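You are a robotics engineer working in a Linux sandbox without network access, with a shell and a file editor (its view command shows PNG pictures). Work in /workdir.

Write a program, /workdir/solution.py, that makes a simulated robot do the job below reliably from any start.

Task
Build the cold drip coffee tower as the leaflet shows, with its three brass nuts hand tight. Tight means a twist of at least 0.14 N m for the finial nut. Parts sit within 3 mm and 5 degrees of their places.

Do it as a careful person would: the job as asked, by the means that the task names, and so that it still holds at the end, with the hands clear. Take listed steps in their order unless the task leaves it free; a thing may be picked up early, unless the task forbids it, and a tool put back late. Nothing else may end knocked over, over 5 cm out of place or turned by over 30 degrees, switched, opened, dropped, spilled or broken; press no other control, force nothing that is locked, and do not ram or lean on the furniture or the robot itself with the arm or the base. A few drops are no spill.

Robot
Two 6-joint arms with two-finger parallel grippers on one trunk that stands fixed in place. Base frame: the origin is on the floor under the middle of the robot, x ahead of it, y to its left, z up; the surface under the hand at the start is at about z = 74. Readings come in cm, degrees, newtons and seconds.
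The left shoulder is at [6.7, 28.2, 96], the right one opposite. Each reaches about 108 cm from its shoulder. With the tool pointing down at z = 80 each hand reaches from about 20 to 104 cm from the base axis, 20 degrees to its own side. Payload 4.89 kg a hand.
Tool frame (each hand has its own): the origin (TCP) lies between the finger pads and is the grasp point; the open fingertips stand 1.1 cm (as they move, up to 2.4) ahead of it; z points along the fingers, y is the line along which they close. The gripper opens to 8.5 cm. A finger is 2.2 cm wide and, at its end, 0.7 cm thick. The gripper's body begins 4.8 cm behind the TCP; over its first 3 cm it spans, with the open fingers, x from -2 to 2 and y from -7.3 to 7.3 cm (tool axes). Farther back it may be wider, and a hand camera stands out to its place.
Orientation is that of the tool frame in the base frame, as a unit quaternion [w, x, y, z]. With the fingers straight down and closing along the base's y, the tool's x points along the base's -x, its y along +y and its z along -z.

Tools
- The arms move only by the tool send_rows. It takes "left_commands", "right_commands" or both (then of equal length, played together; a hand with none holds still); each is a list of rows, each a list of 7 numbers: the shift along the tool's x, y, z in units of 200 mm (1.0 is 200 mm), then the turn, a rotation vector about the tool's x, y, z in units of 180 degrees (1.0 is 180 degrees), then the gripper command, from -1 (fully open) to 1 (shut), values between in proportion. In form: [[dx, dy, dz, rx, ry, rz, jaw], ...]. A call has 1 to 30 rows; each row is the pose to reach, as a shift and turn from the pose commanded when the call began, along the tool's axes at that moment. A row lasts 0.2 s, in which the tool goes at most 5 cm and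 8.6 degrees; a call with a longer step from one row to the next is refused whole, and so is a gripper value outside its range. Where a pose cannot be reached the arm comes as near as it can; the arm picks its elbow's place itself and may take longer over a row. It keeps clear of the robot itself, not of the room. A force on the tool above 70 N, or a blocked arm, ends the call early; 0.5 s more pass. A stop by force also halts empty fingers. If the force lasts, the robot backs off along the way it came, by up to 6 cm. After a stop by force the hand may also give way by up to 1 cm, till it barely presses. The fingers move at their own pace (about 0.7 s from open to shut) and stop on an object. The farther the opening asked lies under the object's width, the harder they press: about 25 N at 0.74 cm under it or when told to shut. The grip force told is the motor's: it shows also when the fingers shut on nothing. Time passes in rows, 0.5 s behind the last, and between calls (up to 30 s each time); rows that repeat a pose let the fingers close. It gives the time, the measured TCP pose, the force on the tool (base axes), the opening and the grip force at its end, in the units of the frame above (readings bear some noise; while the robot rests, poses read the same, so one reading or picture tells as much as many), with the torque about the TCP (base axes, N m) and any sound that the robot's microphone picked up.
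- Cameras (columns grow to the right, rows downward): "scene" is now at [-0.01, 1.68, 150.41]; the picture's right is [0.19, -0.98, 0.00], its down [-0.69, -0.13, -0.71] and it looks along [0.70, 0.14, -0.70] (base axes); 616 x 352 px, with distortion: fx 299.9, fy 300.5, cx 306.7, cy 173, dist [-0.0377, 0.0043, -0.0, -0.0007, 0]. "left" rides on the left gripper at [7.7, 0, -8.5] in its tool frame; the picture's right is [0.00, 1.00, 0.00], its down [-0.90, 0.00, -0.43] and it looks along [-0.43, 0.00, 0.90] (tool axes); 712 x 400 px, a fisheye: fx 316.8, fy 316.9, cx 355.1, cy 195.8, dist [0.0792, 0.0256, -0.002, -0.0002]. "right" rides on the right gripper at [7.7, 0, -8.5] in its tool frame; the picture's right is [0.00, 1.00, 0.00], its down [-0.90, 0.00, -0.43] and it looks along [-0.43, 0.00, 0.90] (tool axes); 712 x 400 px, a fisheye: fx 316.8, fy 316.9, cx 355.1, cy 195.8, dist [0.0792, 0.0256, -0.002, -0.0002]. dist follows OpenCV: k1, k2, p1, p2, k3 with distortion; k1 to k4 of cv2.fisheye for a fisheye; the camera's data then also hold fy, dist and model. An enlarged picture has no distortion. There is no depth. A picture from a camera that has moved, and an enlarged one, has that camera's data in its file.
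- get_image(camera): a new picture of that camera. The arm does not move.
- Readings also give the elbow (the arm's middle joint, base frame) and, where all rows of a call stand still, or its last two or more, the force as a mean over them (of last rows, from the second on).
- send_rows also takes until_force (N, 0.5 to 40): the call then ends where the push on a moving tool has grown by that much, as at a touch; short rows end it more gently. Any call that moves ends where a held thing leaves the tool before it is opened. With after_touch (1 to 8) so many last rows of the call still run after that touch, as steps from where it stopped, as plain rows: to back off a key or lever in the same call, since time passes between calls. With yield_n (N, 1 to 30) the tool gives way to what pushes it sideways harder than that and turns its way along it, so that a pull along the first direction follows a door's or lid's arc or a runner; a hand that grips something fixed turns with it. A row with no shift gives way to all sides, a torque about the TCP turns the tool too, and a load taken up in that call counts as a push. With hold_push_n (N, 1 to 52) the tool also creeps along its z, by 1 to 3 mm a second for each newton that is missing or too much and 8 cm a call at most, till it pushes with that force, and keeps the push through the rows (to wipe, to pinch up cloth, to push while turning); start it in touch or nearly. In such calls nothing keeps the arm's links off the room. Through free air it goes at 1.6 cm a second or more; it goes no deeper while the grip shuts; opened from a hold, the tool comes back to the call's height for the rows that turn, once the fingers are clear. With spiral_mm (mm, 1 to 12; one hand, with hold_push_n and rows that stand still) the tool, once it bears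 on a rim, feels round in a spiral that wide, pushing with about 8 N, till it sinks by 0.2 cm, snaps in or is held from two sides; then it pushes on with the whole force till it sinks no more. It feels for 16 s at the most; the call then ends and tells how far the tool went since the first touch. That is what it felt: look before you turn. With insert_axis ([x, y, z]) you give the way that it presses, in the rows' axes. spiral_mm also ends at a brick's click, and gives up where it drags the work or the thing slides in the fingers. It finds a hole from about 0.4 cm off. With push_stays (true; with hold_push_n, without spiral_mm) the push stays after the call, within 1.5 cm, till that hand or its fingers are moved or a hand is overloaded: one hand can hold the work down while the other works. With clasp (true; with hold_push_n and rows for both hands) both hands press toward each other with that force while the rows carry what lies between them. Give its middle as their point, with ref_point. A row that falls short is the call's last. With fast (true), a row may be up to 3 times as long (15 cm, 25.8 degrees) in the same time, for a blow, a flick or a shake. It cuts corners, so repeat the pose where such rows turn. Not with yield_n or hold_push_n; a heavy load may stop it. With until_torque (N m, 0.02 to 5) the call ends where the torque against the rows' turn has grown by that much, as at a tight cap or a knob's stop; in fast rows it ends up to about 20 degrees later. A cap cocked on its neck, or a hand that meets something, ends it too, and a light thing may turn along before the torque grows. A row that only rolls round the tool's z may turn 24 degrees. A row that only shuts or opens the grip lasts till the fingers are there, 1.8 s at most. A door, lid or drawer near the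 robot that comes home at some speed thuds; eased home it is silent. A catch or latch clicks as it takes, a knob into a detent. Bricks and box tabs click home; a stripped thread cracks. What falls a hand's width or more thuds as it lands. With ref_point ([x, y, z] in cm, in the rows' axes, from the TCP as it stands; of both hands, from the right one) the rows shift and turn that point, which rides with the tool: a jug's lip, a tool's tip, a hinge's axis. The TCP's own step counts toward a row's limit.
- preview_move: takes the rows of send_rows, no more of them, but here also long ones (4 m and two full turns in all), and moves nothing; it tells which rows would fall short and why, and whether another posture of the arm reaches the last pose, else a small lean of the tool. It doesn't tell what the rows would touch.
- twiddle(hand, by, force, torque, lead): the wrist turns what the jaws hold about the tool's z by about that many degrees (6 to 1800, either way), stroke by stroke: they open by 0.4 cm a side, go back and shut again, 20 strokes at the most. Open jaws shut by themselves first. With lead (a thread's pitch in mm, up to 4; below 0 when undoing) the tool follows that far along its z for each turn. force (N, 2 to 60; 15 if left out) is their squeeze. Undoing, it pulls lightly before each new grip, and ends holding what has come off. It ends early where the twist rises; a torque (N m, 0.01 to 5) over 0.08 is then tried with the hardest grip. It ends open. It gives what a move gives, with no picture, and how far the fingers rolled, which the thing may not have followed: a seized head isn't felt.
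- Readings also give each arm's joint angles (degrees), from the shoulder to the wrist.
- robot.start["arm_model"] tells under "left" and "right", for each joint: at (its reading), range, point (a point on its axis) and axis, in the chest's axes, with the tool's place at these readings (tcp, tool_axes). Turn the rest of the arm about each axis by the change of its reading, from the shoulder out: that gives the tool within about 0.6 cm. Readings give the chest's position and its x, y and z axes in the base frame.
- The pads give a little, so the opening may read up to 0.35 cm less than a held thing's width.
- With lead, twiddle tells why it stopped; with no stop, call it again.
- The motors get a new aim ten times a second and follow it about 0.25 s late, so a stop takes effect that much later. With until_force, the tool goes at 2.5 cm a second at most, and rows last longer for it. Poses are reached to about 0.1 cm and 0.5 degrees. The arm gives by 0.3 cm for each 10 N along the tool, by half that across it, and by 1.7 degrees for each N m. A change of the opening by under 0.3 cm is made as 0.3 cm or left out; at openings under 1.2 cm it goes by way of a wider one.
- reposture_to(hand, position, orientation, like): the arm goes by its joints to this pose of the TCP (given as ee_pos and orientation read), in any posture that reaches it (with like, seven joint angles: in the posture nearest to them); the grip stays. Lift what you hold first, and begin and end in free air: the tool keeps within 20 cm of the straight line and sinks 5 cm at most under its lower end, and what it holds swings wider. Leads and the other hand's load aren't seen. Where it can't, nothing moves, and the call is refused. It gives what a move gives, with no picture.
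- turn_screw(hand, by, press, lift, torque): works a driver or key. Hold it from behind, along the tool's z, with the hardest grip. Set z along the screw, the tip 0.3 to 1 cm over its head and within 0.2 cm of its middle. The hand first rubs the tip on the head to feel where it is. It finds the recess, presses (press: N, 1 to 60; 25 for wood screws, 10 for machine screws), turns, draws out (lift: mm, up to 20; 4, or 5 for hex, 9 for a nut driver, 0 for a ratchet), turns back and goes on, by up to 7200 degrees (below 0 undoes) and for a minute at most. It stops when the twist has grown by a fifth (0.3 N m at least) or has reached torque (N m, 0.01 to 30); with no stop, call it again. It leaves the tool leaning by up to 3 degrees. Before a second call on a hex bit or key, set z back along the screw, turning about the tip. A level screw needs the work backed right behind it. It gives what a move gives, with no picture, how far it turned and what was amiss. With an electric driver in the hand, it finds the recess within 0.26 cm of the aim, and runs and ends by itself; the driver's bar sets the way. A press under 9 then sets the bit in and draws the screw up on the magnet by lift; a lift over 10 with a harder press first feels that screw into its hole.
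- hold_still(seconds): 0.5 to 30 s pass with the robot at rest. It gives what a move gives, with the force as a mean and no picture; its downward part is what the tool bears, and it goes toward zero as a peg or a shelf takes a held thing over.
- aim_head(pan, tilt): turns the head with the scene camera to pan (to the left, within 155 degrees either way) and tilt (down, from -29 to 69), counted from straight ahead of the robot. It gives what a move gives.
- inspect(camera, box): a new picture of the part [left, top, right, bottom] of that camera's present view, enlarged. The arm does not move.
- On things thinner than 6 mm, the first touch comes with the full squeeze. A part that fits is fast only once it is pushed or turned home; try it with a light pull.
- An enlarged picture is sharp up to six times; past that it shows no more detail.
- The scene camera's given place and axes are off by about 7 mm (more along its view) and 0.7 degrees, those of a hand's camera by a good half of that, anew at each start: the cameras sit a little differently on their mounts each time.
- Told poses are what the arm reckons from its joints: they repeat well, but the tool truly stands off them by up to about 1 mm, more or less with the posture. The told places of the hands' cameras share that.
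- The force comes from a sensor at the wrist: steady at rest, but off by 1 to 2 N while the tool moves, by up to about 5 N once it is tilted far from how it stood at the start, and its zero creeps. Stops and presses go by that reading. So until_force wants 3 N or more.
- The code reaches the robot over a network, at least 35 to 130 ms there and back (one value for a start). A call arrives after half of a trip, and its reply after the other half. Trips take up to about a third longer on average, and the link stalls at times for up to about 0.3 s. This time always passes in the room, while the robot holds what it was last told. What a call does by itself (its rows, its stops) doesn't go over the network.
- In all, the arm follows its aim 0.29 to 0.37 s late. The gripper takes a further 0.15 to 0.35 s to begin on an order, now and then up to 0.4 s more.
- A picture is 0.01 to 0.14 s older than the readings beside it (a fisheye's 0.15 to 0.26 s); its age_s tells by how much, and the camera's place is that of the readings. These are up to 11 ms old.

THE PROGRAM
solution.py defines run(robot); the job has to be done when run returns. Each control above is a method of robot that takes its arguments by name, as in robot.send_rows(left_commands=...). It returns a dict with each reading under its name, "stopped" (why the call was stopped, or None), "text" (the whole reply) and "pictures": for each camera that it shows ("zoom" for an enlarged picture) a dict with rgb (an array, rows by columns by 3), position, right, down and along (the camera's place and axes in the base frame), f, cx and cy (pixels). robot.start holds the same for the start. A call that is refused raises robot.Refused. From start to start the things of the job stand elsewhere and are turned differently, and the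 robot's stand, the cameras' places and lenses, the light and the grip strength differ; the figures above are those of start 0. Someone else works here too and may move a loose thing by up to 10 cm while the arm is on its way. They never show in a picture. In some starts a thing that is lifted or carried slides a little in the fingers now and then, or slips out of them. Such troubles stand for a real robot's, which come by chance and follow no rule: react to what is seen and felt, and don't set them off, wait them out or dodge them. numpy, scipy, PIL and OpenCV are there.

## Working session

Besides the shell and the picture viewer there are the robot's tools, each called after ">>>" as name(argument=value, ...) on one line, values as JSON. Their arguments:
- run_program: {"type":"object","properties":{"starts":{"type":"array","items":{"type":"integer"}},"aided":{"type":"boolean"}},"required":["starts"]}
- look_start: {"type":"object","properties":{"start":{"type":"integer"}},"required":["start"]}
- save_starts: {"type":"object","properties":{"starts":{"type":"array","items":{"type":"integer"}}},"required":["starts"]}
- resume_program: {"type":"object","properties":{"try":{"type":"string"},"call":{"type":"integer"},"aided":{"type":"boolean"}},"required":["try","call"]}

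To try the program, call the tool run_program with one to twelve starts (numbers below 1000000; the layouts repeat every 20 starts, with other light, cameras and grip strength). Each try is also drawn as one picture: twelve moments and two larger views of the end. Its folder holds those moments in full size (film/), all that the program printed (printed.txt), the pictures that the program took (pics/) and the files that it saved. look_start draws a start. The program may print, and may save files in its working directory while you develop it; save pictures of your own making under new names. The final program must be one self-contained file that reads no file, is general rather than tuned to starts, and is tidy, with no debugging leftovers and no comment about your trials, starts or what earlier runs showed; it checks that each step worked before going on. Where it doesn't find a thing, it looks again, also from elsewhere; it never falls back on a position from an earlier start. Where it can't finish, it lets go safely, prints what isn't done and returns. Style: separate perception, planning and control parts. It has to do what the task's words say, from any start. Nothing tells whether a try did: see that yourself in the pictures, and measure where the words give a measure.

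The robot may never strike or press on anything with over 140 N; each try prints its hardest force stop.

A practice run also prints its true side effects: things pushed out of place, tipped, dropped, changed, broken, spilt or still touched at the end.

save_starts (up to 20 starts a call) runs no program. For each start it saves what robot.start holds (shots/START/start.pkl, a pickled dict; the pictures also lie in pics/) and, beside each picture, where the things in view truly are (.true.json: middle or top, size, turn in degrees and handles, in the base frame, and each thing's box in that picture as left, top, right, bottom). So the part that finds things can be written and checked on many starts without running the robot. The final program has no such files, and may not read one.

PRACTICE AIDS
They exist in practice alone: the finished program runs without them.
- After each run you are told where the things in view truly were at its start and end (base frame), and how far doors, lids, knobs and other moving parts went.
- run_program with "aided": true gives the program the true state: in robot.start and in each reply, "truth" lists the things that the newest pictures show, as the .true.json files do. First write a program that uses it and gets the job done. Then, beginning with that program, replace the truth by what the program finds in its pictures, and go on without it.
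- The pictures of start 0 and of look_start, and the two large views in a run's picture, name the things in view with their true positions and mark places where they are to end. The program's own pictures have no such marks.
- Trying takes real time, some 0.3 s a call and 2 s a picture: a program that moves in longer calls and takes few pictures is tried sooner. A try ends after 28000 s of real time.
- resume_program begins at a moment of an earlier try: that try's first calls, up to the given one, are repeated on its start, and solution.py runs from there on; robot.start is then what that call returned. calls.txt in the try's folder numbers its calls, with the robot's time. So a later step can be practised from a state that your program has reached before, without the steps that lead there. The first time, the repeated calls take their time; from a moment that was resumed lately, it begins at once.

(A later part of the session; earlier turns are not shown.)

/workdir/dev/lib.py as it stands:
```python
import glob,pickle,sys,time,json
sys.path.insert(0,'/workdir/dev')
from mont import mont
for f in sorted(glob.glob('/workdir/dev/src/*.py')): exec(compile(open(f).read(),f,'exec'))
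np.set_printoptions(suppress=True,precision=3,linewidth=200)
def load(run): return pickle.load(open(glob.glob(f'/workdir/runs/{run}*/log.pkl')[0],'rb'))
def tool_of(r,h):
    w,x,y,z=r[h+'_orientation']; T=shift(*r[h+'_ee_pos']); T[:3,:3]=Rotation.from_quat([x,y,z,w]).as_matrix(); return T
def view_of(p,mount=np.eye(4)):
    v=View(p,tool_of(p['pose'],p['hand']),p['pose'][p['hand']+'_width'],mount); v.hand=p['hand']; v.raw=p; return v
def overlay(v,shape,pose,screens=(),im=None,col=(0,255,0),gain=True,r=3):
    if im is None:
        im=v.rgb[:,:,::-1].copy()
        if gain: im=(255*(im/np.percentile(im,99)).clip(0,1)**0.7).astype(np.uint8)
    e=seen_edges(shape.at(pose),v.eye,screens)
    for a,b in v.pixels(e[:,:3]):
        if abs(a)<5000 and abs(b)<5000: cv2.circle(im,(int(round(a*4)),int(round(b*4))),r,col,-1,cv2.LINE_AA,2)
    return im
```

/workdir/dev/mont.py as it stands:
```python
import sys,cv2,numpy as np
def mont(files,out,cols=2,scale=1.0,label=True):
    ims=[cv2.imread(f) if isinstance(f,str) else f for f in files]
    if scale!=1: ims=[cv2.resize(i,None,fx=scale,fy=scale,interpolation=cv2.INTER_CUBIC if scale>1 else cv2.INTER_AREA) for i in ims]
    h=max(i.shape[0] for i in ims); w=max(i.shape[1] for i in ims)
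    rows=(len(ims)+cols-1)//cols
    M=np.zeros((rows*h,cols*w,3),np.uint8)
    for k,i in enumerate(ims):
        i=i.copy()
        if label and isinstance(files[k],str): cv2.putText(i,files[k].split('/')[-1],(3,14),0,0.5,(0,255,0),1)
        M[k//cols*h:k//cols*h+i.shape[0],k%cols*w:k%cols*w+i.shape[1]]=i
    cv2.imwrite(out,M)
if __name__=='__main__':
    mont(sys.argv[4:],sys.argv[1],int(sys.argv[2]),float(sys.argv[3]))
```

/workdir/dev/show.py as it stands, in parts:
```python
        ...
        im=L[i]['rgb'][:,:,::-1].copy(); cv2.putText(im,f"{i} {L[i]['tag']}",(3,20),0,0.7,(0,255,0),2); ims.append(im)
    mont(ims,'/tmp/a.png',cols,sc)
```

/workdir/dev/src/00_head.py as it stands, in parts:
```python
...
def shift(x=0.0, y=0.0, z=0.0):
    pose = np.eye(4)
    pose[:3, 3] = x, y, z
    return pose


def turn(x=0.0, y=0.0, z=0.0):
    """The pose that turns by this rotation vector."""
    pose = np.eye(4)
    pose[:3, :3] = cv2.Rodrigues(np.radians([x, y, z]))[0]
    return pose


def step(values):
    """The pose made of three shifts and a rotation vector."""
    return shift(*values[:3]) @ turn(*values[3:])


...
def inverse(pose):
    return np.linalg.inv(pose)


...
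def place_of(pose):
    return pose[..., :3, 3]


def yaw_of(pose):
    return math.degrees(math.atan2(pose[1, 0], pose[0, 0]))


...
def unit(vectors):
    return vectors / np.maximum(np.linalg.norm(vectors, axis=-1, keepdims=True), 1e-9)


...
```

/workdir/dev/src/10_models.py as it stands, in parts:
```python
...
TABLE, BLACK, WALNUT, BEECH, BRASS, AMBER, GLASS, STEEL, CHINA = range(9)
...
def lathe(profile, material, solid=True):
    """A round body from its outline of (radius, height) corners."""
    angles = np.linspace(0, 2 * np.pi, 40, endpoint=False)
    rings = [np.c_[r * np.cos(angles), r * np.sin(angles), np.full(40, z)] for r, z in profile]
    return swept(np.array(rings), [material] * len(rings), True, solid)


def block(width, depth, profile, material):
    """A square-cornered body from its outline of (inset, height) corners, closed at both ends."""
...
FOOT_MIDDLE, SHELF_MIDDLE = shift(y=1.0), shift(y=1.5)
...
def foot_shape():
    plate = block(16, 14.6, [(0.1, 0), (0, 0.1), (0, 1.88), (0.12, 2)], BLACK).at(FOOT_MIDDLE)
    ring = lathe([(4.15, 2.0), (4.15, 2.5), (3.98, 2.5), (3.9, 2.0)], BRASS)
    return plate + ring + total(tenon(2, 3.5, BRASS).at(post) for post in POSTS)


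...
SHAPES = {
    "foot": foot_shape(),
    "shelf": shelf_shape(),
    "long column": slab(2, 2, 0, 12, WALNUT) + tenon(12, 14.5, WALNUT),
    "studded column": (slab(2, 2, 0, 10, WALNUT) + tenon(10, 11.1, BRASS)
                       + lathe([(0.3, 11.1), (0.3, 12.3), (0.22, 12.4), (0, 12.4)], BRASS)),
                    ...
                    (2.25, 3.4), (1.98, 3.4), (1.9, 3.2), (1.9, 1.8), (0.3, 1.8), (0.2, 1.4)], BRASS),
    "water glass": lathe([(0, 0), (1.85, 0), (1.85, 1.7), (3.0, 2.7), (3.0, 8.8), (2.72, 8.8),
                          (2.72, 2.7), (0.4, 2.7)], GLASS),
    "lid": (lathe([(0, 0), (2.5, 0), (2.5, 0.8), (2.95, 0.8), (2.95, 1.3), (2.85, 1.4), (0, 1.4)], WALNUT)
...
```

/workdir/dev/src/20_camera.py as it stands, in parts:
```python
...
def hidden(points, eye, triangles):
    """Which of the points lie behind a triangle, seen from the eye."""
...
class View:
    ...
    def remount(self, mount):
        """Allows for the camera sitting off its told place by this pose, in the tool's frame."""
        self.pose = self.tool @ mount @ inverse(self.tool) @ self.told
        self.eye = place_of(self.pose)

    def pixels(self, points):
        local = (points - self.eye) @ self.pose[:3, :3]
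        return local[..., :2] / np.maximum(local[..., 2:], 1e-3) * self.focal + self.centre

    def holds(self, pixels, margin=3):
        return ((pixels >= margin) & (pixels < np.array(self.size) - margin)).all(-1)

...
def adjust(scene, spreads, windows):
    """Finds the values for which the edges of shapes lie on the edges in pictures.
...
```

```bash
cd /workdir; cat >> dev/lib.py <<'E'
def survey_log(s): return pickle.load(open(glob.glob(f'/workdir/runs/01[23]_start{s}/log.pkl')[0],'rb'))
def start_of(s): return pickle.load(open(f'/workdir/shots/{s}/start.pkl','rb'))
NAMES={'tower foot':'foot','tower shelf':'shelf','carafe funnel':'funnel','amber grounds barrel':'barrel','drip spreader':'spreader','drip valve':'valve'}
def truth_of(s):
    return [dict(t,name=NAMES.get(t['name'],t['name'])) for t in json.load(open(f'/workdir/shots/{s}/pics/000_scene.true.json'))['things']]
def plan_view(views,k=5,z=74.5):
    X,Y=np.meshgrid(np.arange(120,52,-1/k),np.arange(84,-62,-1/k),indexing='ij')
    P=np.stack([X,Y,np.full_like(X,z)],-1); out=np.zeros(X.shape+(3,),np.uint8); best=np.full(X.shape,1e9)
    for v in views:
        px=v.pixels(P); d=np.abs(Y-v.eye[1]); d[~v.holds(px)|(px[...,1]>540)]=1e9
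        im=(255*(v.rgb/np.percentile(v.rgb.reshape(-1,3),75,axis=0)*0.7).clip(0,1)).astype(np.uint8)
        w=cv2.remap(im,px.astype(np.float32),None,cv2.INTER_AREA); m=d<best; out[m]=w[m]; best[m]=d[m]
    return out[:,:,::-1].copy()
E
cat > /tmp/t.py <<'E'
exec(open('/workdir/dev/lib.py').read())
ims=[]
for s in range(20):
    im=plan_view([view_of(p) for p in survey_log(s)],k=4.4); cv2.putText(im,str(s),(5,25),0,0.9,(0,255,0),2); ims.append(im)
mont(ims[:12],'/tmp/a.png',3); mont(ims[12:],'/tmp/b.png',3)
E
python3 /tmp/t.py
```

```text
(no output)
```

View /tmp/a.png

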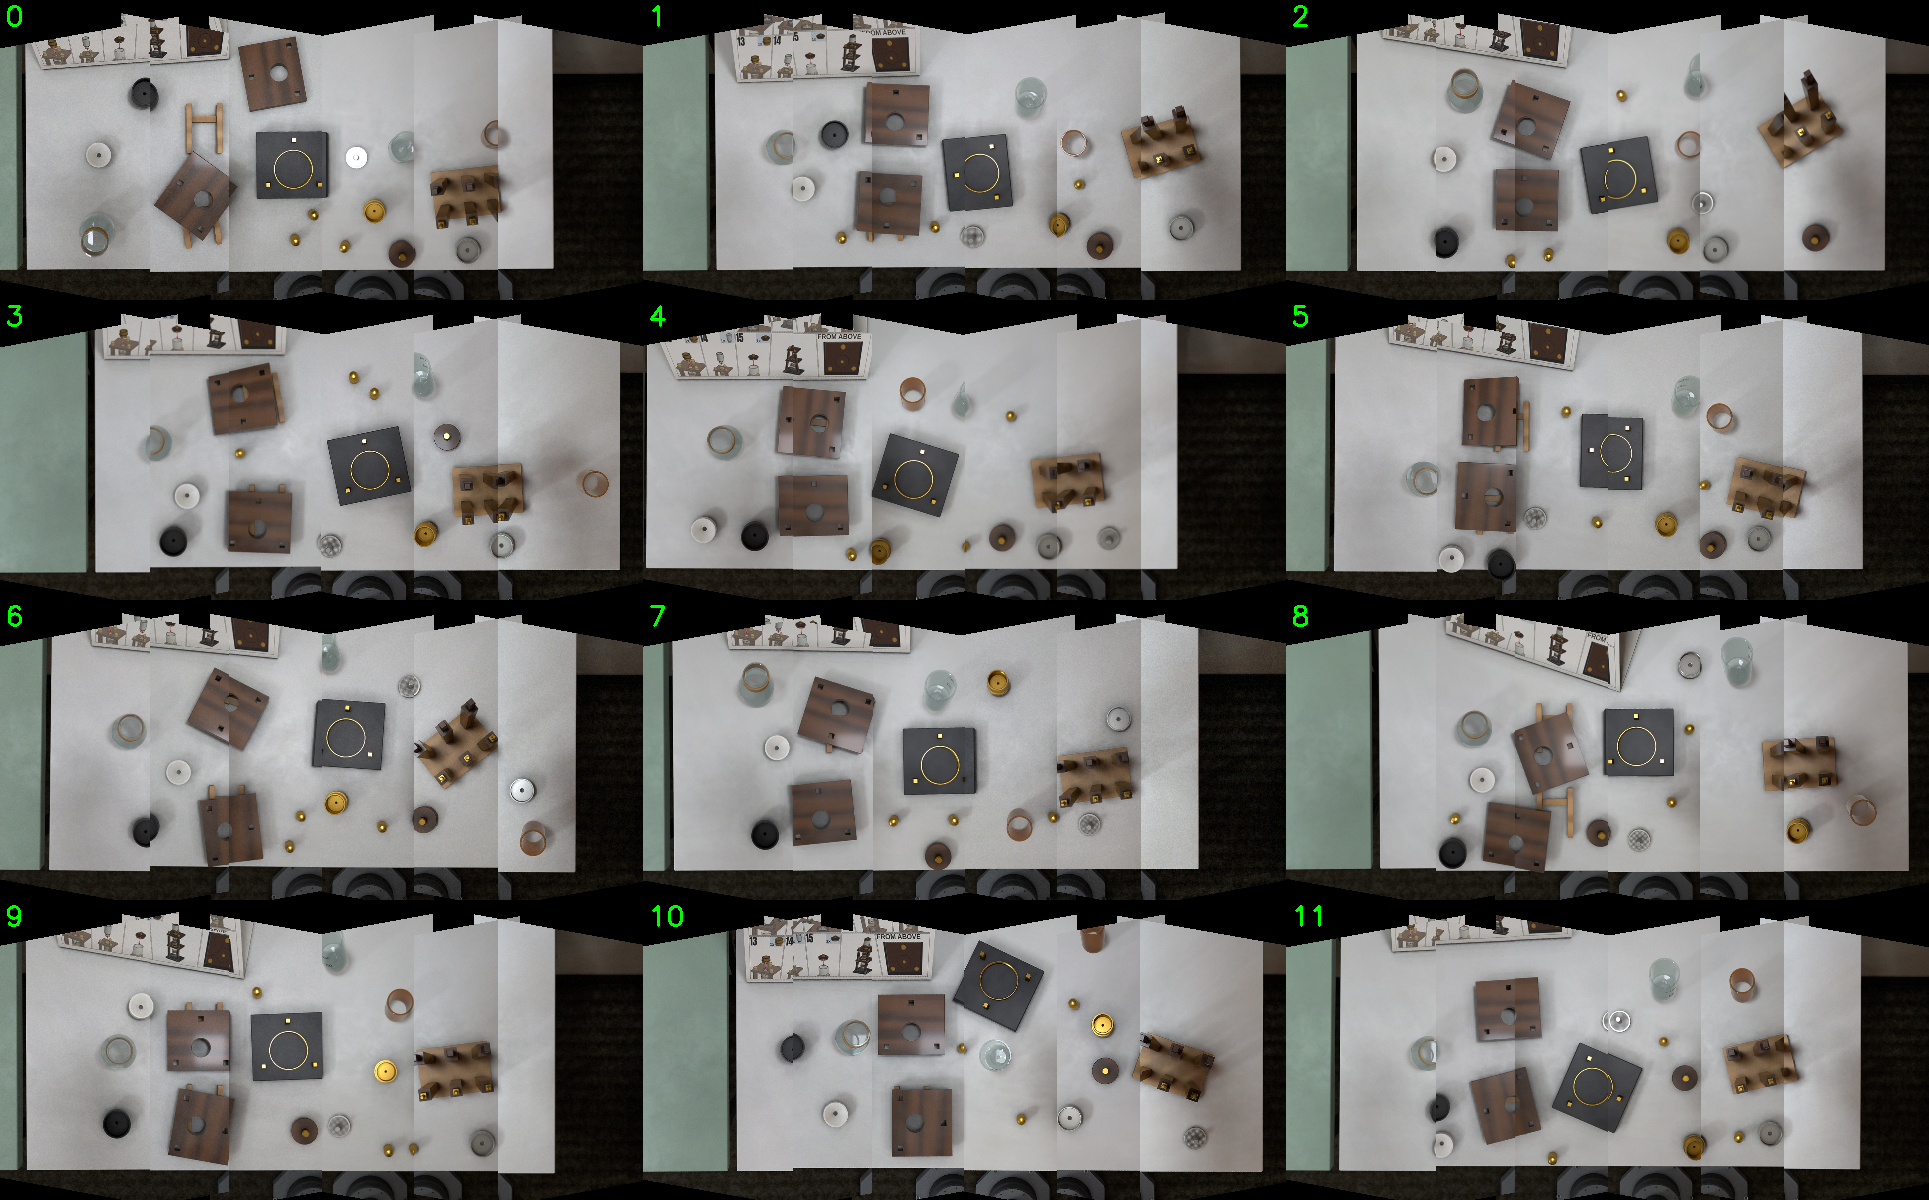

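View /tmp/b.png

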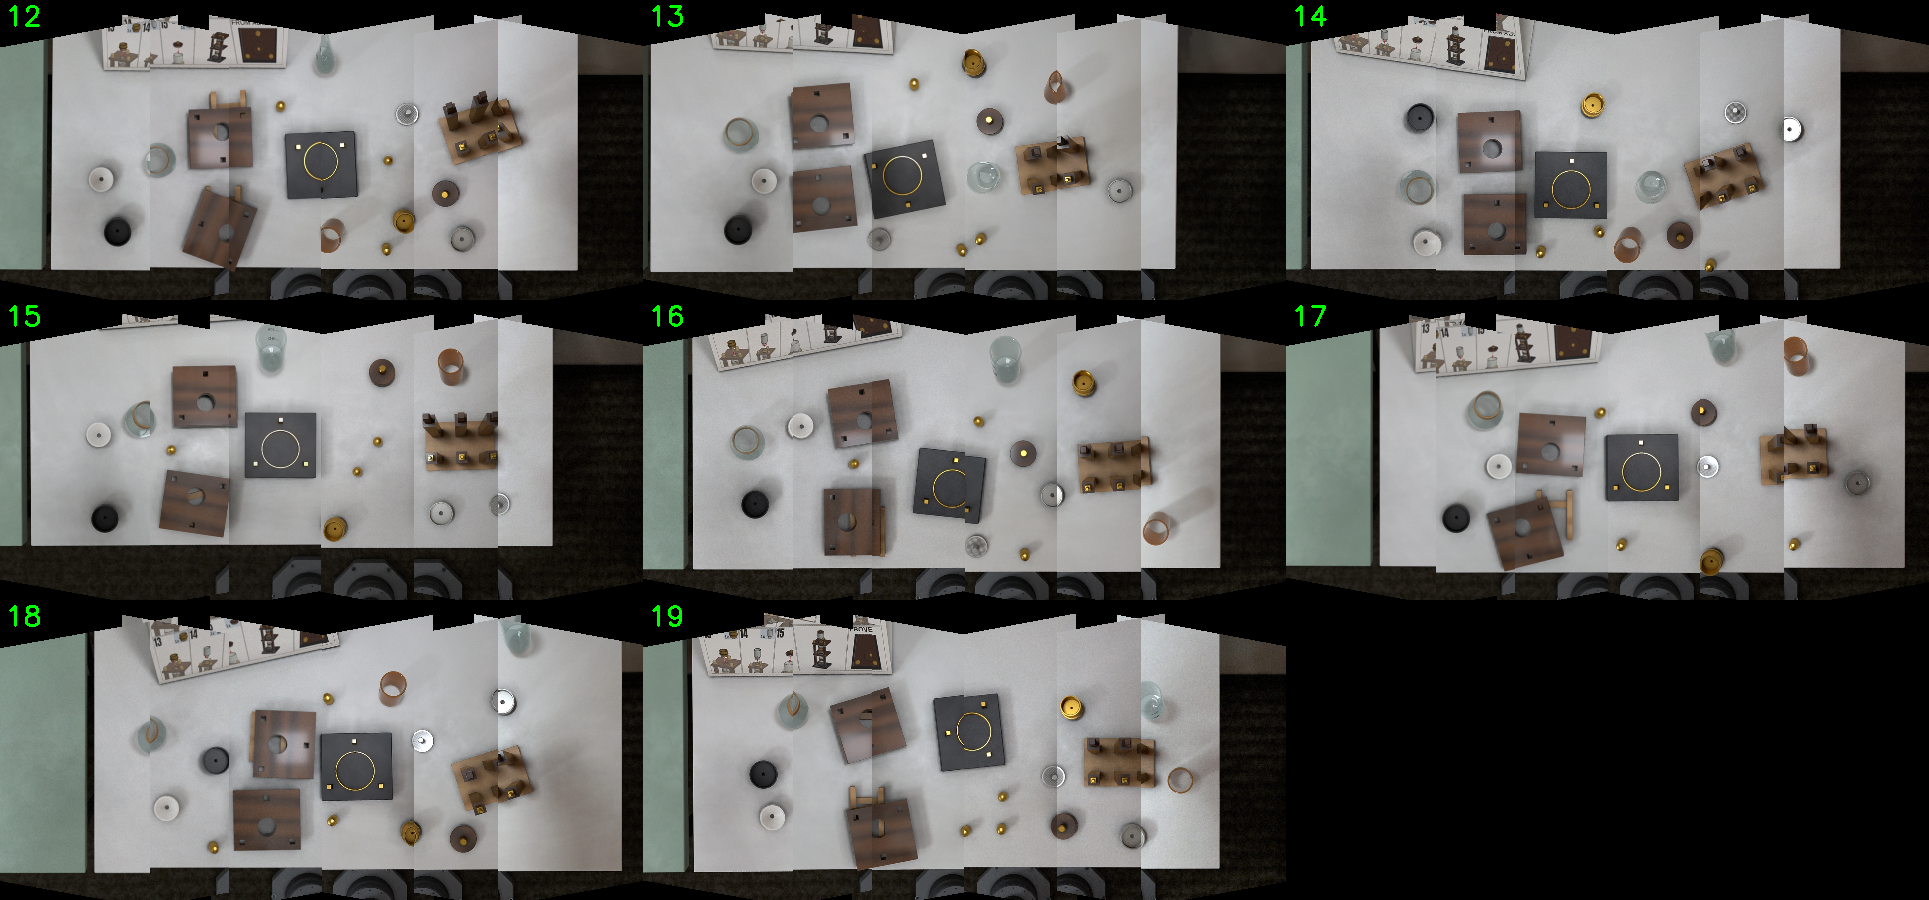

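```bash
cd /workdir; python3 - <<'E'
exec(open('/workdir/dev/lib.py').read())
L=load('007')
print([(i,p['tag'],p['hand'][0]) for i,p in enumerate(L)])
L=load('006')
print([(i,p['tag'],p['hand'][0]) for i,p in enumerate(L)])
print(np.load('dev/cal1.npy'))
E
```

```text
[(0, 'carafe', 'l'), (1, 'carafe', 'l'), (2, 'carafe held', 'l'), (3, 'carafe side', 'r'), (4, 'carafe side', 'r'), (5, 'funnel', 'l'), (6, 'funnel', 'l'), (7, 'funnel held', 'l'), (8, 'funnel side', 'r'), (9, 'funnel side', 'r'), (10, 'holder', 'l'), (11, 'holder', 'l'), (12, 'holder held', 'l'), (13, 'holder side', 'r'), (14, 'holder side', 'r'), (15, 'disc', 'l'), (16, 'disc', 'l'), (17, 'disc held', 'l'), (18, 'disc side', 'r'), (19, 'disc side', 'r'), (20, 'nut', 'l'), (21, 'nut', 'l'), (22, 'nut held', 'l'), (23, 'nut side', 'r'), (24, 'nut side', 'r'), (25, 'barrel', 'r'), (26, 'barrel', 'r'), (27, 'barrel held', 'r'), (28, 'barrel side', 'l'), (29, 'barrel side', 'l'), (30, 'spreader', 'r'), (31, 'spreader', 'r'), (32, 'spreader held', 'r'), (33, 'spreader side', 'l'), (34, 'spreader side', 'l'), (35, 'valve', 'r'), (36, 'valve', 'r'), (37, 'valve held', 'r'), (38, 'valve side', 'l'), (39, 'valve side', 'l'), (40, 'lid', 'r'), (41, 'lid', 'r'), (42, 'lid held', 'r'), (43, 'lid side', 'l'), (44, 'lid side', 'l'), (45, 'long', 'r'), (46, 'long', 'r'), (47, 'long held', 'r'), (48, 'long side', 'l'), (49, 'long side', 'l'), (50, 'stud', 'r'), (51, 'stud', 'r'), (52, 'stud held', 'r'), (53, 'stud side', 'l'), (54, 'stud side', 'l'), (55, 'glass', 'r'), (56, 'glass', 'r'), (57, 'shelf', 'l'), (58, 'shelf', 'l'), (59, 'shelf', 'l')]
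[(0, 'foot', 'l'), (1, 'foot', 'l'), (2, 'foot', 'l'), (3, 'full', 'l'), (4, 'finger', 'l'), (5, 'finger', 'l'), (6, 'foot', 'l'), (7, 'foot', 'l'), (8, 'foot', 'l'), (9, 'foot', 'l'), (10, 'foot', 'l'), (11, 'foot', 'l'), (12, 'foot', 'r'), (13, 'foot', 'r'), (14, 'foot', 'r'), (15, 'full', 'r'), (16, 'finger', 'r'), (17, 'finger', 'r'), (18, 'foot', 'r'), (19, 'foot', 'r'), (20, 'foot', 'r'), (21, 'foot', 'r'), (22, 'foot', 'r'), (23, 'scene', 's'), (24, 'scene', 's'), (25, 'scene', 's')]
[[[ 1.    -0.017  0.001  0.251]
  [ 0.017  1.     0.009  0.051]
  [-0.001 -0.009  1.     0.126]
  [ 0.     0.     0.     1.   ]]

 [[ 1.    -0.016  0.011 -0.345]
  [ 0.016  1.     0.    -0.277]
  [-0.011  0.     1.     0.052]
  [ 0.     0.     0.     1.   ]]]
```

```bash
cd /workdir; cat > /tmp/t.py <<'E'
exec(open('/workdir/dev/lib.py').read())
L=load('007'); M=dict(zip(HANDS,np.load('dev/cal1.npy')))
def V(i): return view_of(L[i],M[L[i]['hand']])
ims=[]
def fit(kind,idx,p0,free=(0,1),held=None):
    vs=[V(i) for i in idx]
    def pose(x):
        f=np.zeros(6); f[list(free)]=x; return p0@step(f)
    x,sh=adjust(lambda x:[(v,SHAPES[kind],pose(x),()) for v in vs],[1 if k<3 else 5 for k in free],[1,0.6,0.3,0.15,0.1])
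    print(kind,place_of(pose(x)),x,sh)
    for v in vs: ims.append(overlay(v,SHAPES[kind],pose(x),r=4))
fit('water glass',[55,56],shift(97.0,-2.8,74))
def held(kind,hi,idx,dz):
    T=tool_of(L[idx[0]]['pose'],L[hi]['hand']); p=place_of(T); fit(kind,idx,shift(p[0],p[1],p[2]-dz)@turn(z=yaw_of(T)),(0,1,2))
held('nut',22,[23,24],2.8)
held('studded column',52,[53,54],9)
mont(ims,'/tmp/a.png',3,0.9)
E
python3 /tmp/t.py
```

```text
water glass [96.084 -3.186 74.   ] [-0.916 -0.386] 0.3505917159763314
nut [ 66.093   7.857 104.557] [-0.21   0.003 -0.633] 0.33727810650887574
studded column [65.943 -7.88  99.259] [ 0.001 -0.126  0.259] 0.3611111111111111
```

View /tmp/a.png

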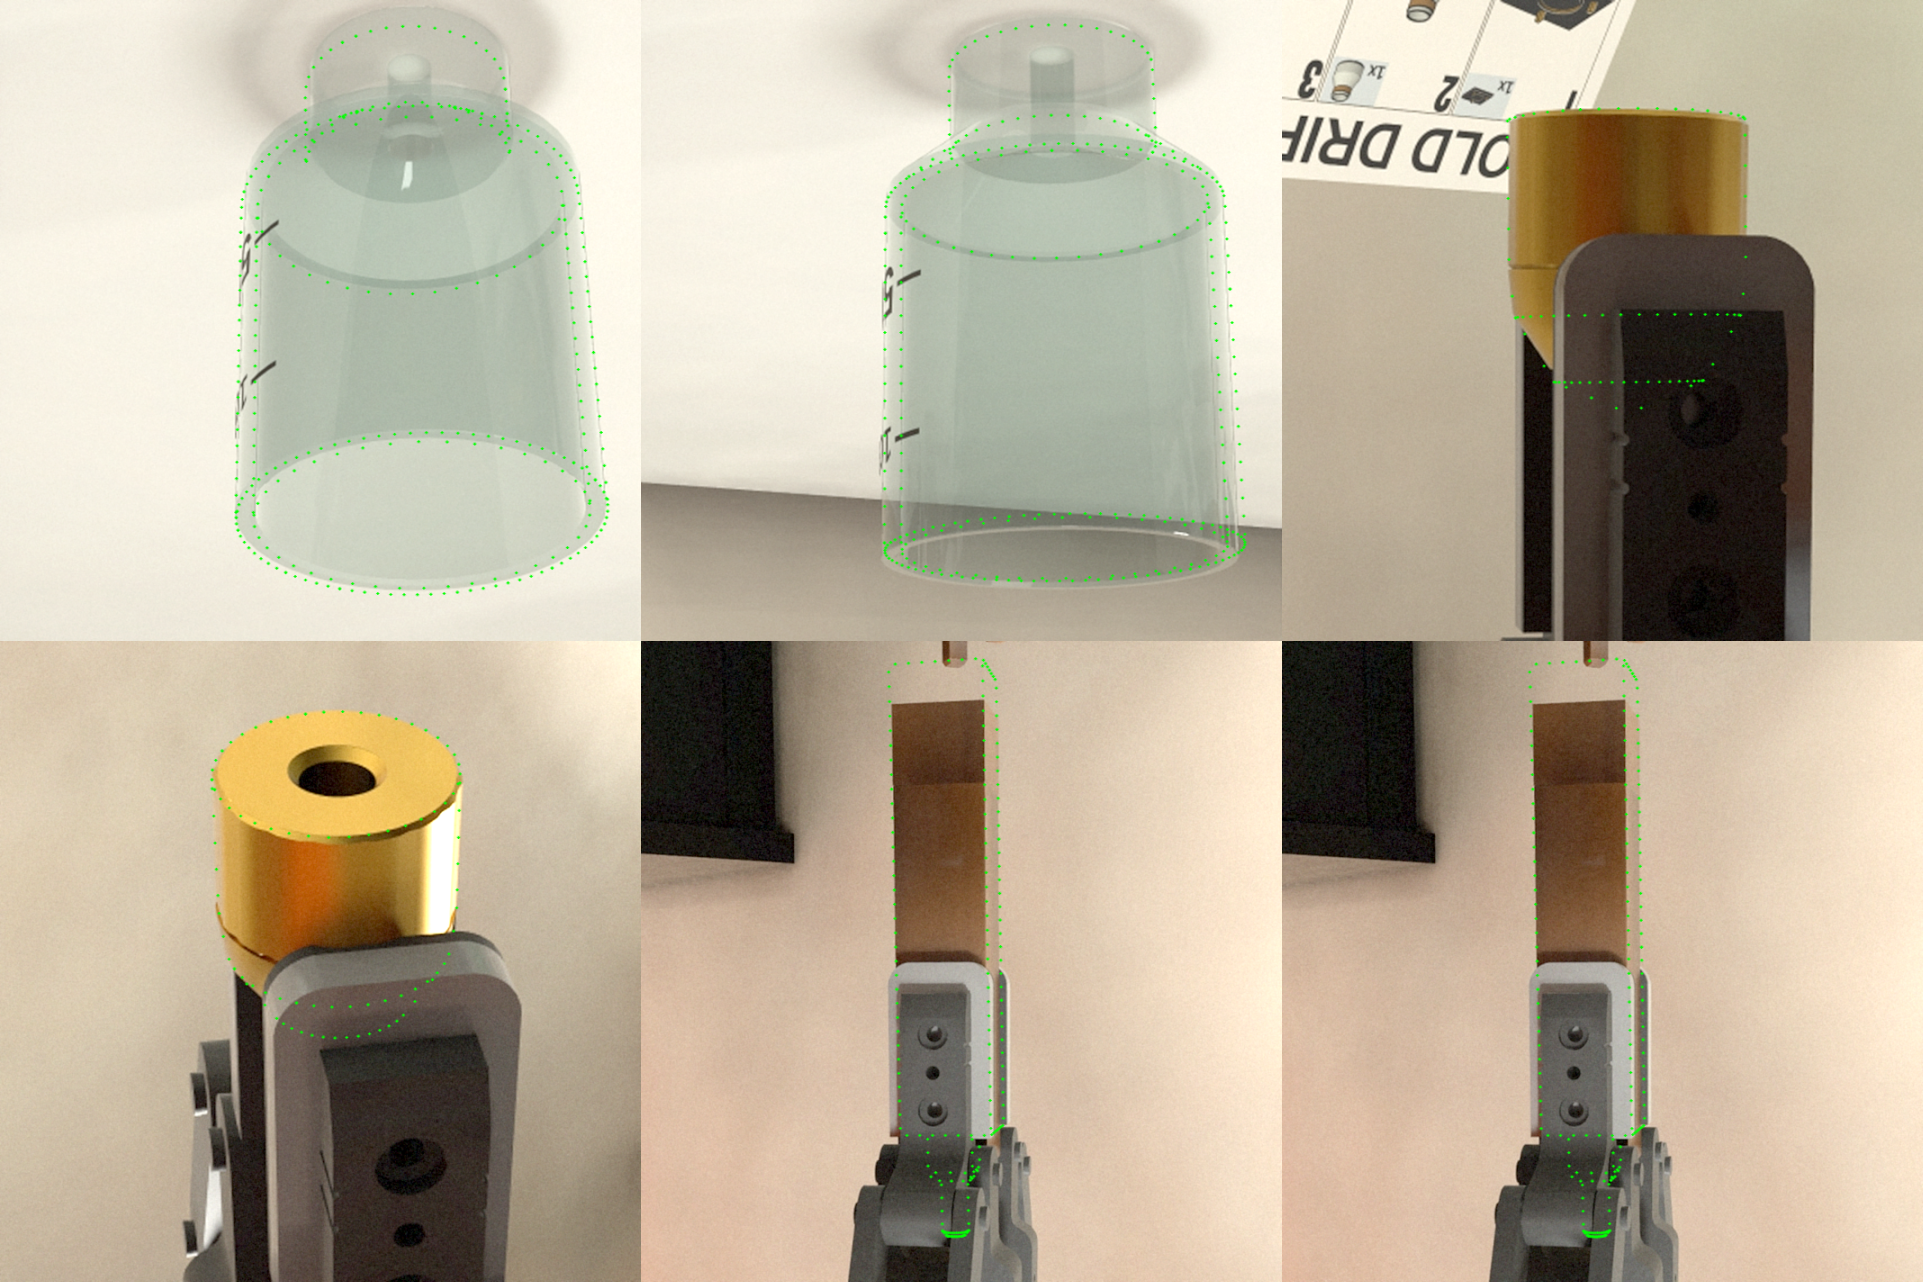

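```bash
cd /workdir; cat > /tmp/t.py <<'E'
exec(open('/workdir/dev/lib.py').read())
L=load('007'); M=dict(zip(HANDS,np.load('dev/cal1.npy')))
def V(i): return view_of(L[i],M[L[i]['hand']])
vs=[V(55),V(56)]
def crop(v,box,s=2):
    im=v.rgb[:,:,::-1].astype(float); im=((im-120)*2).clip(0,255).astype(np.uint8); return im
def draw(x,y,prof):
    ims=[]
    for v in vs:
        im=crop(v,None); im=cv2.resize(im,None,fx=1.3,fy=1.3,interpolation=cv2.INTER_CUBIC)
        for r,z in prof:
            a=np.linspace(0,2*np.pi,36,endpoint=False); P=np.c_[x+r*np.cos(a),y+r*np.sin(a),np.full(36,74+z)]
            for u,w in (v.pixels(P)+0.5)*1.3-0.5: cv2.circle(im,(int(u*4),int(w*4)),5,(0,0,255),-1,cv2.LINE_AA,2)
        ims.append(im)
    mont(ims,'/tmp/a.png',2)
# circle points picked by eye: (view, col,row) on the outer rim, inner rim
from scipy.optimize import least_squares
k=1/0.9
def px(i,c,r): return (i,np.array([(c-641*i)*k,r*k]))
obs={'rim':[px(0,237,515),px(0,607,500),px(0,420,589),px(0,420,431),px(1,883,557),px(1,1237,548),px(1,1060,589)],
     'neck':[px(0,410,8),px(1,1050,18)],}
def res(p):
    x,y,r,z=p; out=[]
    a=np.linspace(0,2*np.pi,1500)
    for i,q in obs['rim']:
        P=np.c_[x+r*np.cos(a),y+r*np.sin(a),np.full(len(a),74+z)]
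        out.append(np.linalg.norm(vs[i].pixels(P)-q,axis=1).min())
    return out
o=least_squares(res,[96.1,-3.2,3,9],diff_step=1e-4); print(o.x,o.fun)
x,y,r,z=o.x
draw(x,y,[(r,z),(r-0.28,z),(1.9,0),(1.9,1.7),(r,2.8),(r-.28,2.8)])
E
python3 /tmp/t.py
```

```text
[95.386 -3.494  2.896  9.108] [1.598 2.321 2.016 2.092 2.807 1.984 0.709]
```

View /tmp/a.png

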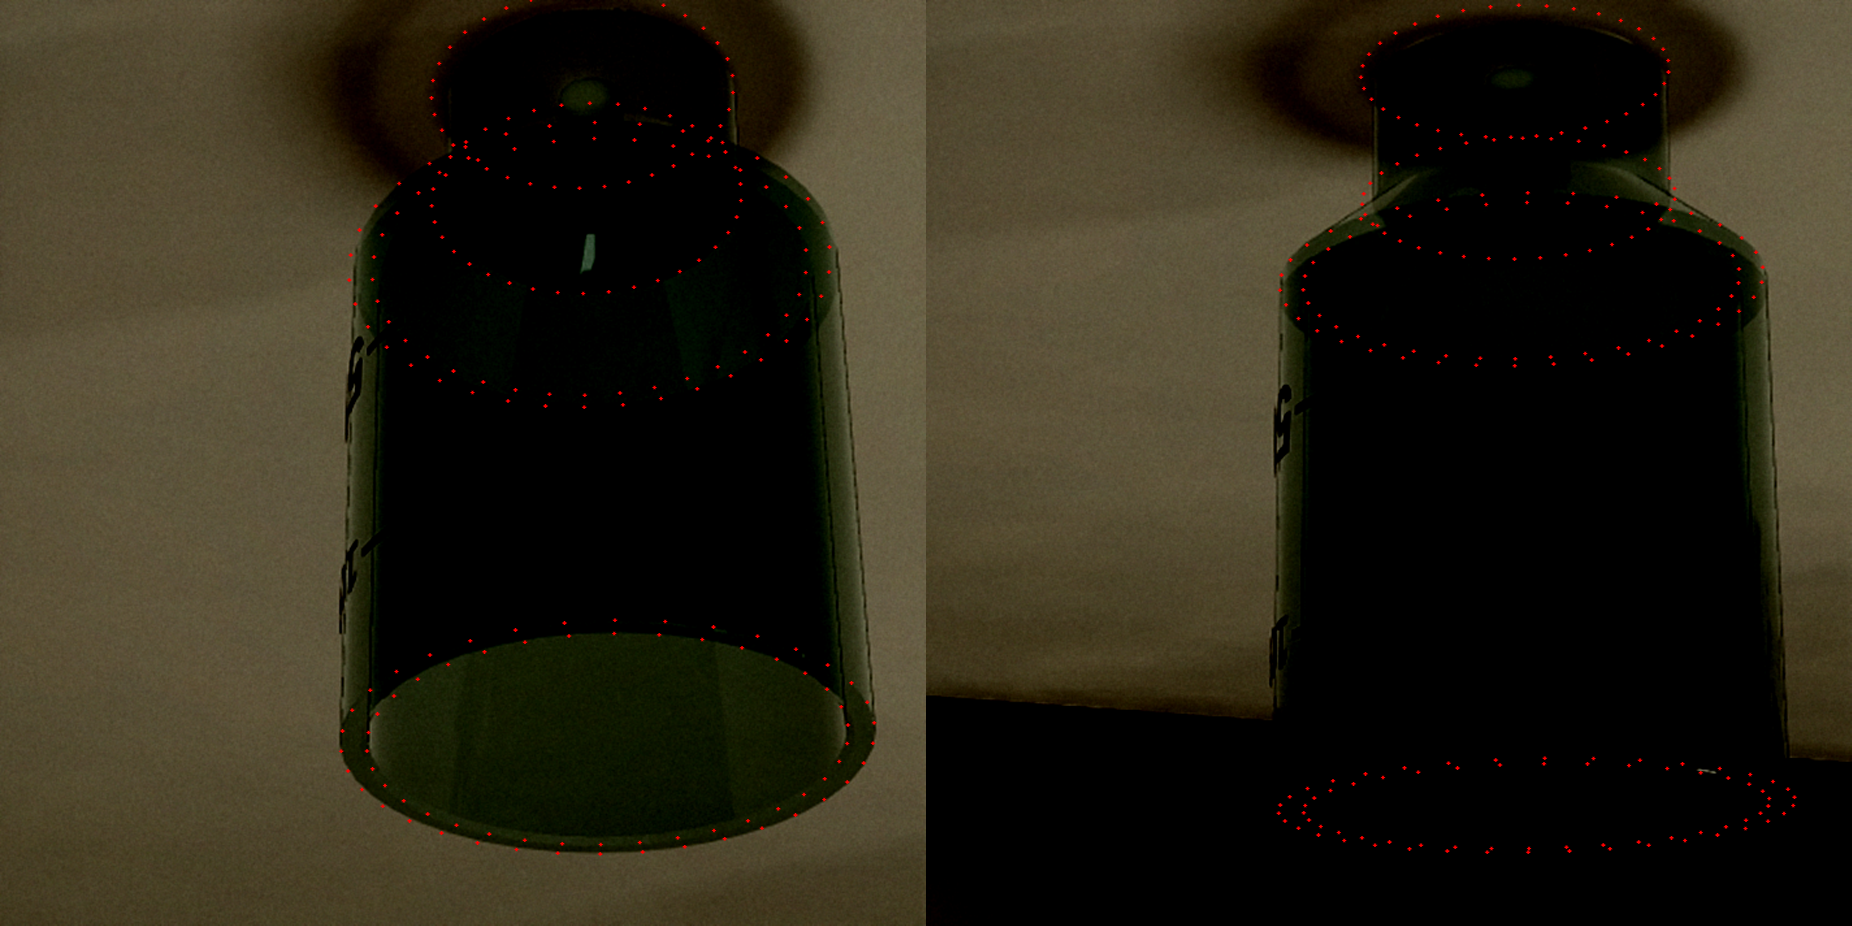

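```bash
cd /workdir; python3 - <<'E'
import re
p='dev/src/10_models.py'; s=open(p).read()
s=s.replace('''lathe([(0, 0), (1.85, 0), (1.85, 1.7), (3.0, 2.7), (3.0, 8.8), (2.72, 8.8),
                          (2.72, 2.7), (0.4, 2.7)], GLASS)''','''lathe([(0, 0), (1.8, 0), (1.8, 1.8), (2.95, 2.8), (2.95, 9.0), (2.65, 9.0),
                          (2.65, 2.8), (0.4, 2.8)], GLASS)''')
s=s.replace("block(16, 14.6, [(0.1, 0), (0, 0.1), (0, 1.88), (0.12, 2)], BLACK)","block(16, 14.6, [(0, 0.5), (0, 2)], BLACK)")
open(p,'w').write(s)
E
cat >> dev/lib.py <<'E'
def true_pose(t):
    c=t['centre']; P=shift(c[0],c[1],t['foot_top_z'][0])@turn(z=t['yaw'])
    if t['name']=='foot': P=P@inverse(FOOT_MIDDLE)
    if t['name']=='shelf': P=shift(c[0],c[1],c[2]-0.6)@turn(z=t['yaw'])@inverse(SHELF_MIDDLE)
    return P
E
cat > /tmp/t.py <<'E'
exec(open('/workdir/dev/lib.py').read())
out={}
for s in range(20):
    vs=[view_of(p) for p in survey_log(s)]; T=[t for t in truth_of(s) if t['tilt']<2]; out[s]={}
    for h in HANDS:
        hv=[v for v in vs if v.hand==h]
        pairs=[(v,SHAPES[t['name']],true_pose(t)) for v in hv for t in T if v.holds(v.pixels(np.array(t['centre'])),30) and v.pixels(np.array(t['centre']))[1]<520 and 'column' not in t['name']]
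        def scene(x):
            for v in hv: v.remount(step(x))
            return [(v,sh,P,()) for v,sh,P in pairs]
        x,share=adjust(scene,[.4,.4,.4,.7,.7,.7],[1.2,0.8,0.5,0.3,0.2]); out[s][h]=step(x); print(s,h,x,round(share,2))
pickle.dump(out,open('/workdir/dev/survey_mounts.pkl','wb'))
E
time python3 /tmp/t.py
```

```text
0 left [-0.377 -0.208  0.303  0.138  0.041  0.449] 0.83
0 right [ 0.182  0.086 -0.182 -0.149  0.372  0.297] 0.83
1 left [ 0.227  0.222 -0.016 -0.409  0.139  0.489] 0.81
1 right [-0.269 -0.18  -0.031  0.245  0.027  0.236] 0.82
2 left [-0.376 -0.001  0.686  0.017  0.181  0.15 ] 0.85
2 right [-0.283  0.004  0.271 -0.13   0.143 -0.365] 0.8
3 left [ 0.433  0.317  0.255 -0.528 -0.011  0.116] 0.74
3 right [-0.107 -0.137  0.13  -0.406 -0.196 -0.157] 0.8
4 left [-0.568 -0.089 -0.179  0.067 -0.096 -0.24 ] 0.84
4 right [-0.523 -0.255 -0.175 -0.285  0.399  0.188] 0.71
5 left [-0.083  0.072  0.437 -0.192 -0.335 -0.233] 0.85
5 right [-0.016  0.034 -0.365 -0.514 -0.12  -0.093] 0.79
6 left [-0.316  0.396 -0.303 -0.141 -0.092 -0.49 ] 0.74
6 right [-0.079 -0.259  0.394  0.517  0.155 -0.391] 0.82
7 left [0.14  0.03  0.106 0.119 0.361 0.59 ] 0.81
7 right [-0.086  0.23  -0.197  0.416  0.155  0.175] 0.81
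8 left [ 0.184  0.358  0.152  0.748 -0.315  0.607] 0.83
8 right [-0.267  0.239  0.28   0.2   -0.181  0.399] 0.73
9 left [-0.314 -0.168  0.197 -0.198 -0.004  0.171] 0.81
9 right [-0.003 -0.141  0.813 -0.01  -0.275 -0.008] 0.82
10 left [ 0.017  0.35   0.087  0.03  -0.048  0.305] 0.85
10 right [-0.257 -0.237  0.11  -0.483  0.042 -0.197] 0.8
11 left [ 0.575  0.245 -0.719 -0.098  0.222 -0.223] 0.78
11 right [ 0.599 -0.171 -0.931 -0.01   0.047 -0.357] 0.84
12 left [ 0.366  0.3   -0.286  0.05   0.098 -0.449] 0.81
12 right [-0.373  0.102 -0.226  0.194 -0.004 -0.082] 0.85
13 left [ 0.137  0.381  0.531 -0.195  0.526  0.062] 0.77
13 right [ 0.013  0.11  -0.169  0.214 -0.323 -0.385] 0.83
14 left [-0.389  0.017 -0.043  0.346 -0.37   0.087] 0.84
14 right [ 0.145  0.01   0.087  0.089 -0.14  -0.035] 0.81
15 left [ 0.243  0.1   -0.528 -0.392  0.481  0.158] 0.74
15 right [ 0.455  0.206 -0.243  0.003  0.011 -0.079] 0.8
16 left [-0.287  0.232 -0.268  0.058  0.054  0.133] 0.81
16 right [-0.314  0.237  0.072 -0.29  -0.049 -0.191] 0.82
17 left [-0.189 -0.525  0.164  0.05   0.405  0.049] 0.81
17 right [ 0.008  0.578  0.415  0.055  0.373 -0.088] 0.85
18 left [ 0.034  0.183  0.425 -0.596  0.175 -0.005] 0.8
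18 right [-0.072 -0.541  0.472 -0.315 -0.411  0.148] 0.85
19 left [ 0.012  0.037  0.536 -0.383  0.222  0.534] 0.85
19 right [-0.014 -0.234 -0.538 -0.055  0.125  0.032] 0.82
real	0m4.795s
user	0m8.449s
sys	0m0.197s
```

```bash
cd /workdir; cat > /tmp/col.py <<'E'
exec(open('/workdir/dev/lib.py').read())
MO=pickle.load(open('/workdir/dev/survey_mounts.pkl','rb'))
def tones(v):
    logs=np.log(v.smooth+4); t=np.dstack([logs[...,1],logs[...,0]-logs[...,1],logs[...,2]-logs[...,1]])
    small=cv2.resize(t,None,fx=1/8,fy=1/8,interpolation=cv2.INTER_AREA); flat=small.reshape(-1,3)
    white=np.median(flat[flat[:,0]>np.percentile(flat[:,0],65)],0)
    for k in range(2):
        w=((small-white)[...,0]>-0.35)&(np.abs((small-white)[...,1:]).max(-1)<0.05)
        w=w.astype(np.float32)[...,None]
        num=cv2.GaussianBlur(small*w,(0,0),7); den=cv2.GaussianBlur(w,(0,0),7)[...,None]
        white=((num+0.01*white)/(den+0.01)).astype(np.float32)
    return t-cv2.resize(white,v.size)
if __name__=='__main__':
  S={}
  for s in range(20):
    T=[t for t in truth_of(s) if t['tilt']<2]
    for p in survey_log(s):
        v=view_of(p,MO[s][p['hand']]); t=tones(v)
        for th in T:
            sh=SHAPES[th['name']].at(true_pose(th)); F=sh.faces
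            d=unit(v.eye-F[:,:3]); F=F[(d*F[:,3:6]).sum(1)>0.3]; F=F[~hidden(F[:,:3],v.eye,sh.triangles)]
            px=v.pixels(F[:,:3]); ok=v.holds(px)&(px[:,1]<520); px=px[ok].round().astype(int); F=F[ok]
            for m in set(F[:,6]): S.setdefault((th['name'],int(m)),[]).append(t[px[F[:,6]==m,1],px[F[:,6]==m,0]])
        P=np.c_[np.random.uniform(64,100,300),np.random.uniform(-30,55,300),np.full(300,74)]
        px=v.pixels(P); px=px[v.holds(px)&(px[:,1]<520)].round().astype(int); S.setdefault(('table',0),[]).append(t[px[:,1],px[:,0]])
  for k,a in S.items():
    a=np.concatenate(a); print(k,len(a),*[np.percentile(a[:,i],[5,25,50,75,95]).round(2) for i in range(3)])
  ims=[]
  for s,i in ((0,3),(0,0),(17,4),(8,1),(14,5),(6,3)):
    v=view_of(survey_log(s)[i]); t=tones(v); ims.append((np.dstack([t[...,2]*500+128,t[...,0]*100+200,t[...,1]*300+128])).clip(0,255).astype(np.uint8))
  mont(ims,'/tmp/a.png',3,0.8)
E
python3 /tmp/col.py
```

```text
('shelf', 2) 28507 [-1.08 -0.88 -0.77 -0.68 -0.43] [0.08 0.16 0.2  0.24 0.28] [-0.21 -0.15 -0.12 -0.08 -0.02]
('carafe', 3) 601 [-0.69 -0.52 -0.46 -0.39 -0.22] [-0.02  0.1   0.13  0.19  0.25] [-0.35 -0.26 -0.16 -0.12 -0.03]
('carafe', 6) 1887 [-0.55 -0.34 -0.28 -0.22 -0.05] [-0.07 -0.06 -0.05 -0.03  0.12] [-0.15 -0.03 -0.02 -0.01 -0.  ]
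('funnel', 8) 2325 [-0.28 -0.01  0.05  0.1   0.15] [-0.    0.    0.01  0.02  0.03] [-0.03 -0.02 -0.02 -0.01 -0.  ]
('filter holder', 1) 2785 [-2.33 -1.55 -1.35 -1.1  -0.7 ] [-0.03 -0.01  0.    0.02  0.05] [-0.01  0.01  0.03  0.04  0.06]
('table', 0) 12227 [-1.02 -0.54 -0.01  0.03  0.07] [-0.01 -0.    0.    0.01  0.23] [-0.22 -0.01  0.    0.    0.04]
('foot', 1) 28981 [-1.17 -1.02 -0.94 -0.85 -0.72] [-0.02 -0.01 -0.01  0.    0.04] [-0.03  0.03  0.04  0.05  0.06]
('foot', 4) 2784 [-1.91 -1.01 -0.59 -0.2   0.29] [0.01 0.17 0.22 0.26 0.34] [-0.97 -0.81 -0.66 -0.51 -0.09]
('filter disc', 7) 4717 [-0.61 -0.37 -0.26 -0.12  0.26] [-0.01 -0.    0.01  0.01  0.04] [-0.04 -0.02 -0.01 -0.    0.02]
('valve', 4) 4241 [-1.45 -0.88 -0.63 -0.44  0.  ] [0.17 0.23 0.27 0.32 0.51] [-1.78 -1.04 -0.88 -0.71 -0.45]
('long column', 2) 1027 [-2.26 -1.47 -1.02 -0.8  -0.34] [0.03 0.1  0.16 0.27 0.51] [-0.64 -0.17 -0.08 -0.03  0.02]
('studded column', 2) 548 [-1.8  -1.21 -1.   -0.84 -0.53] [0.08 0.13 0.17 0.22 0.42] [-0.67 -0.28 -0.12 -0.07 -0.03]
('studded column', 4) 2639 [-1.18 -0.75 -0.46 -0.15  0.27] [0.05 0.18 0.22 0.26 0.39] [-1.17 -0.9  -0.76 -0.63 -0.2 ]
('barrel', 5) 2523 [-0.91 -0.81 -0.73 -0.64 -0.43] [0.14 0.23 0.3  0.35 0.41] [-0.47 -0.36 -0.26 -0.18 -0.11]
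('spreader', 7) 2752 [-0.68 -0.37 -0.24 -0.08  0.29] [-0.02 -0.    0.01  0.02  0.04] [-0.05 -0.03 -0.02 -0.01  0.01]
```

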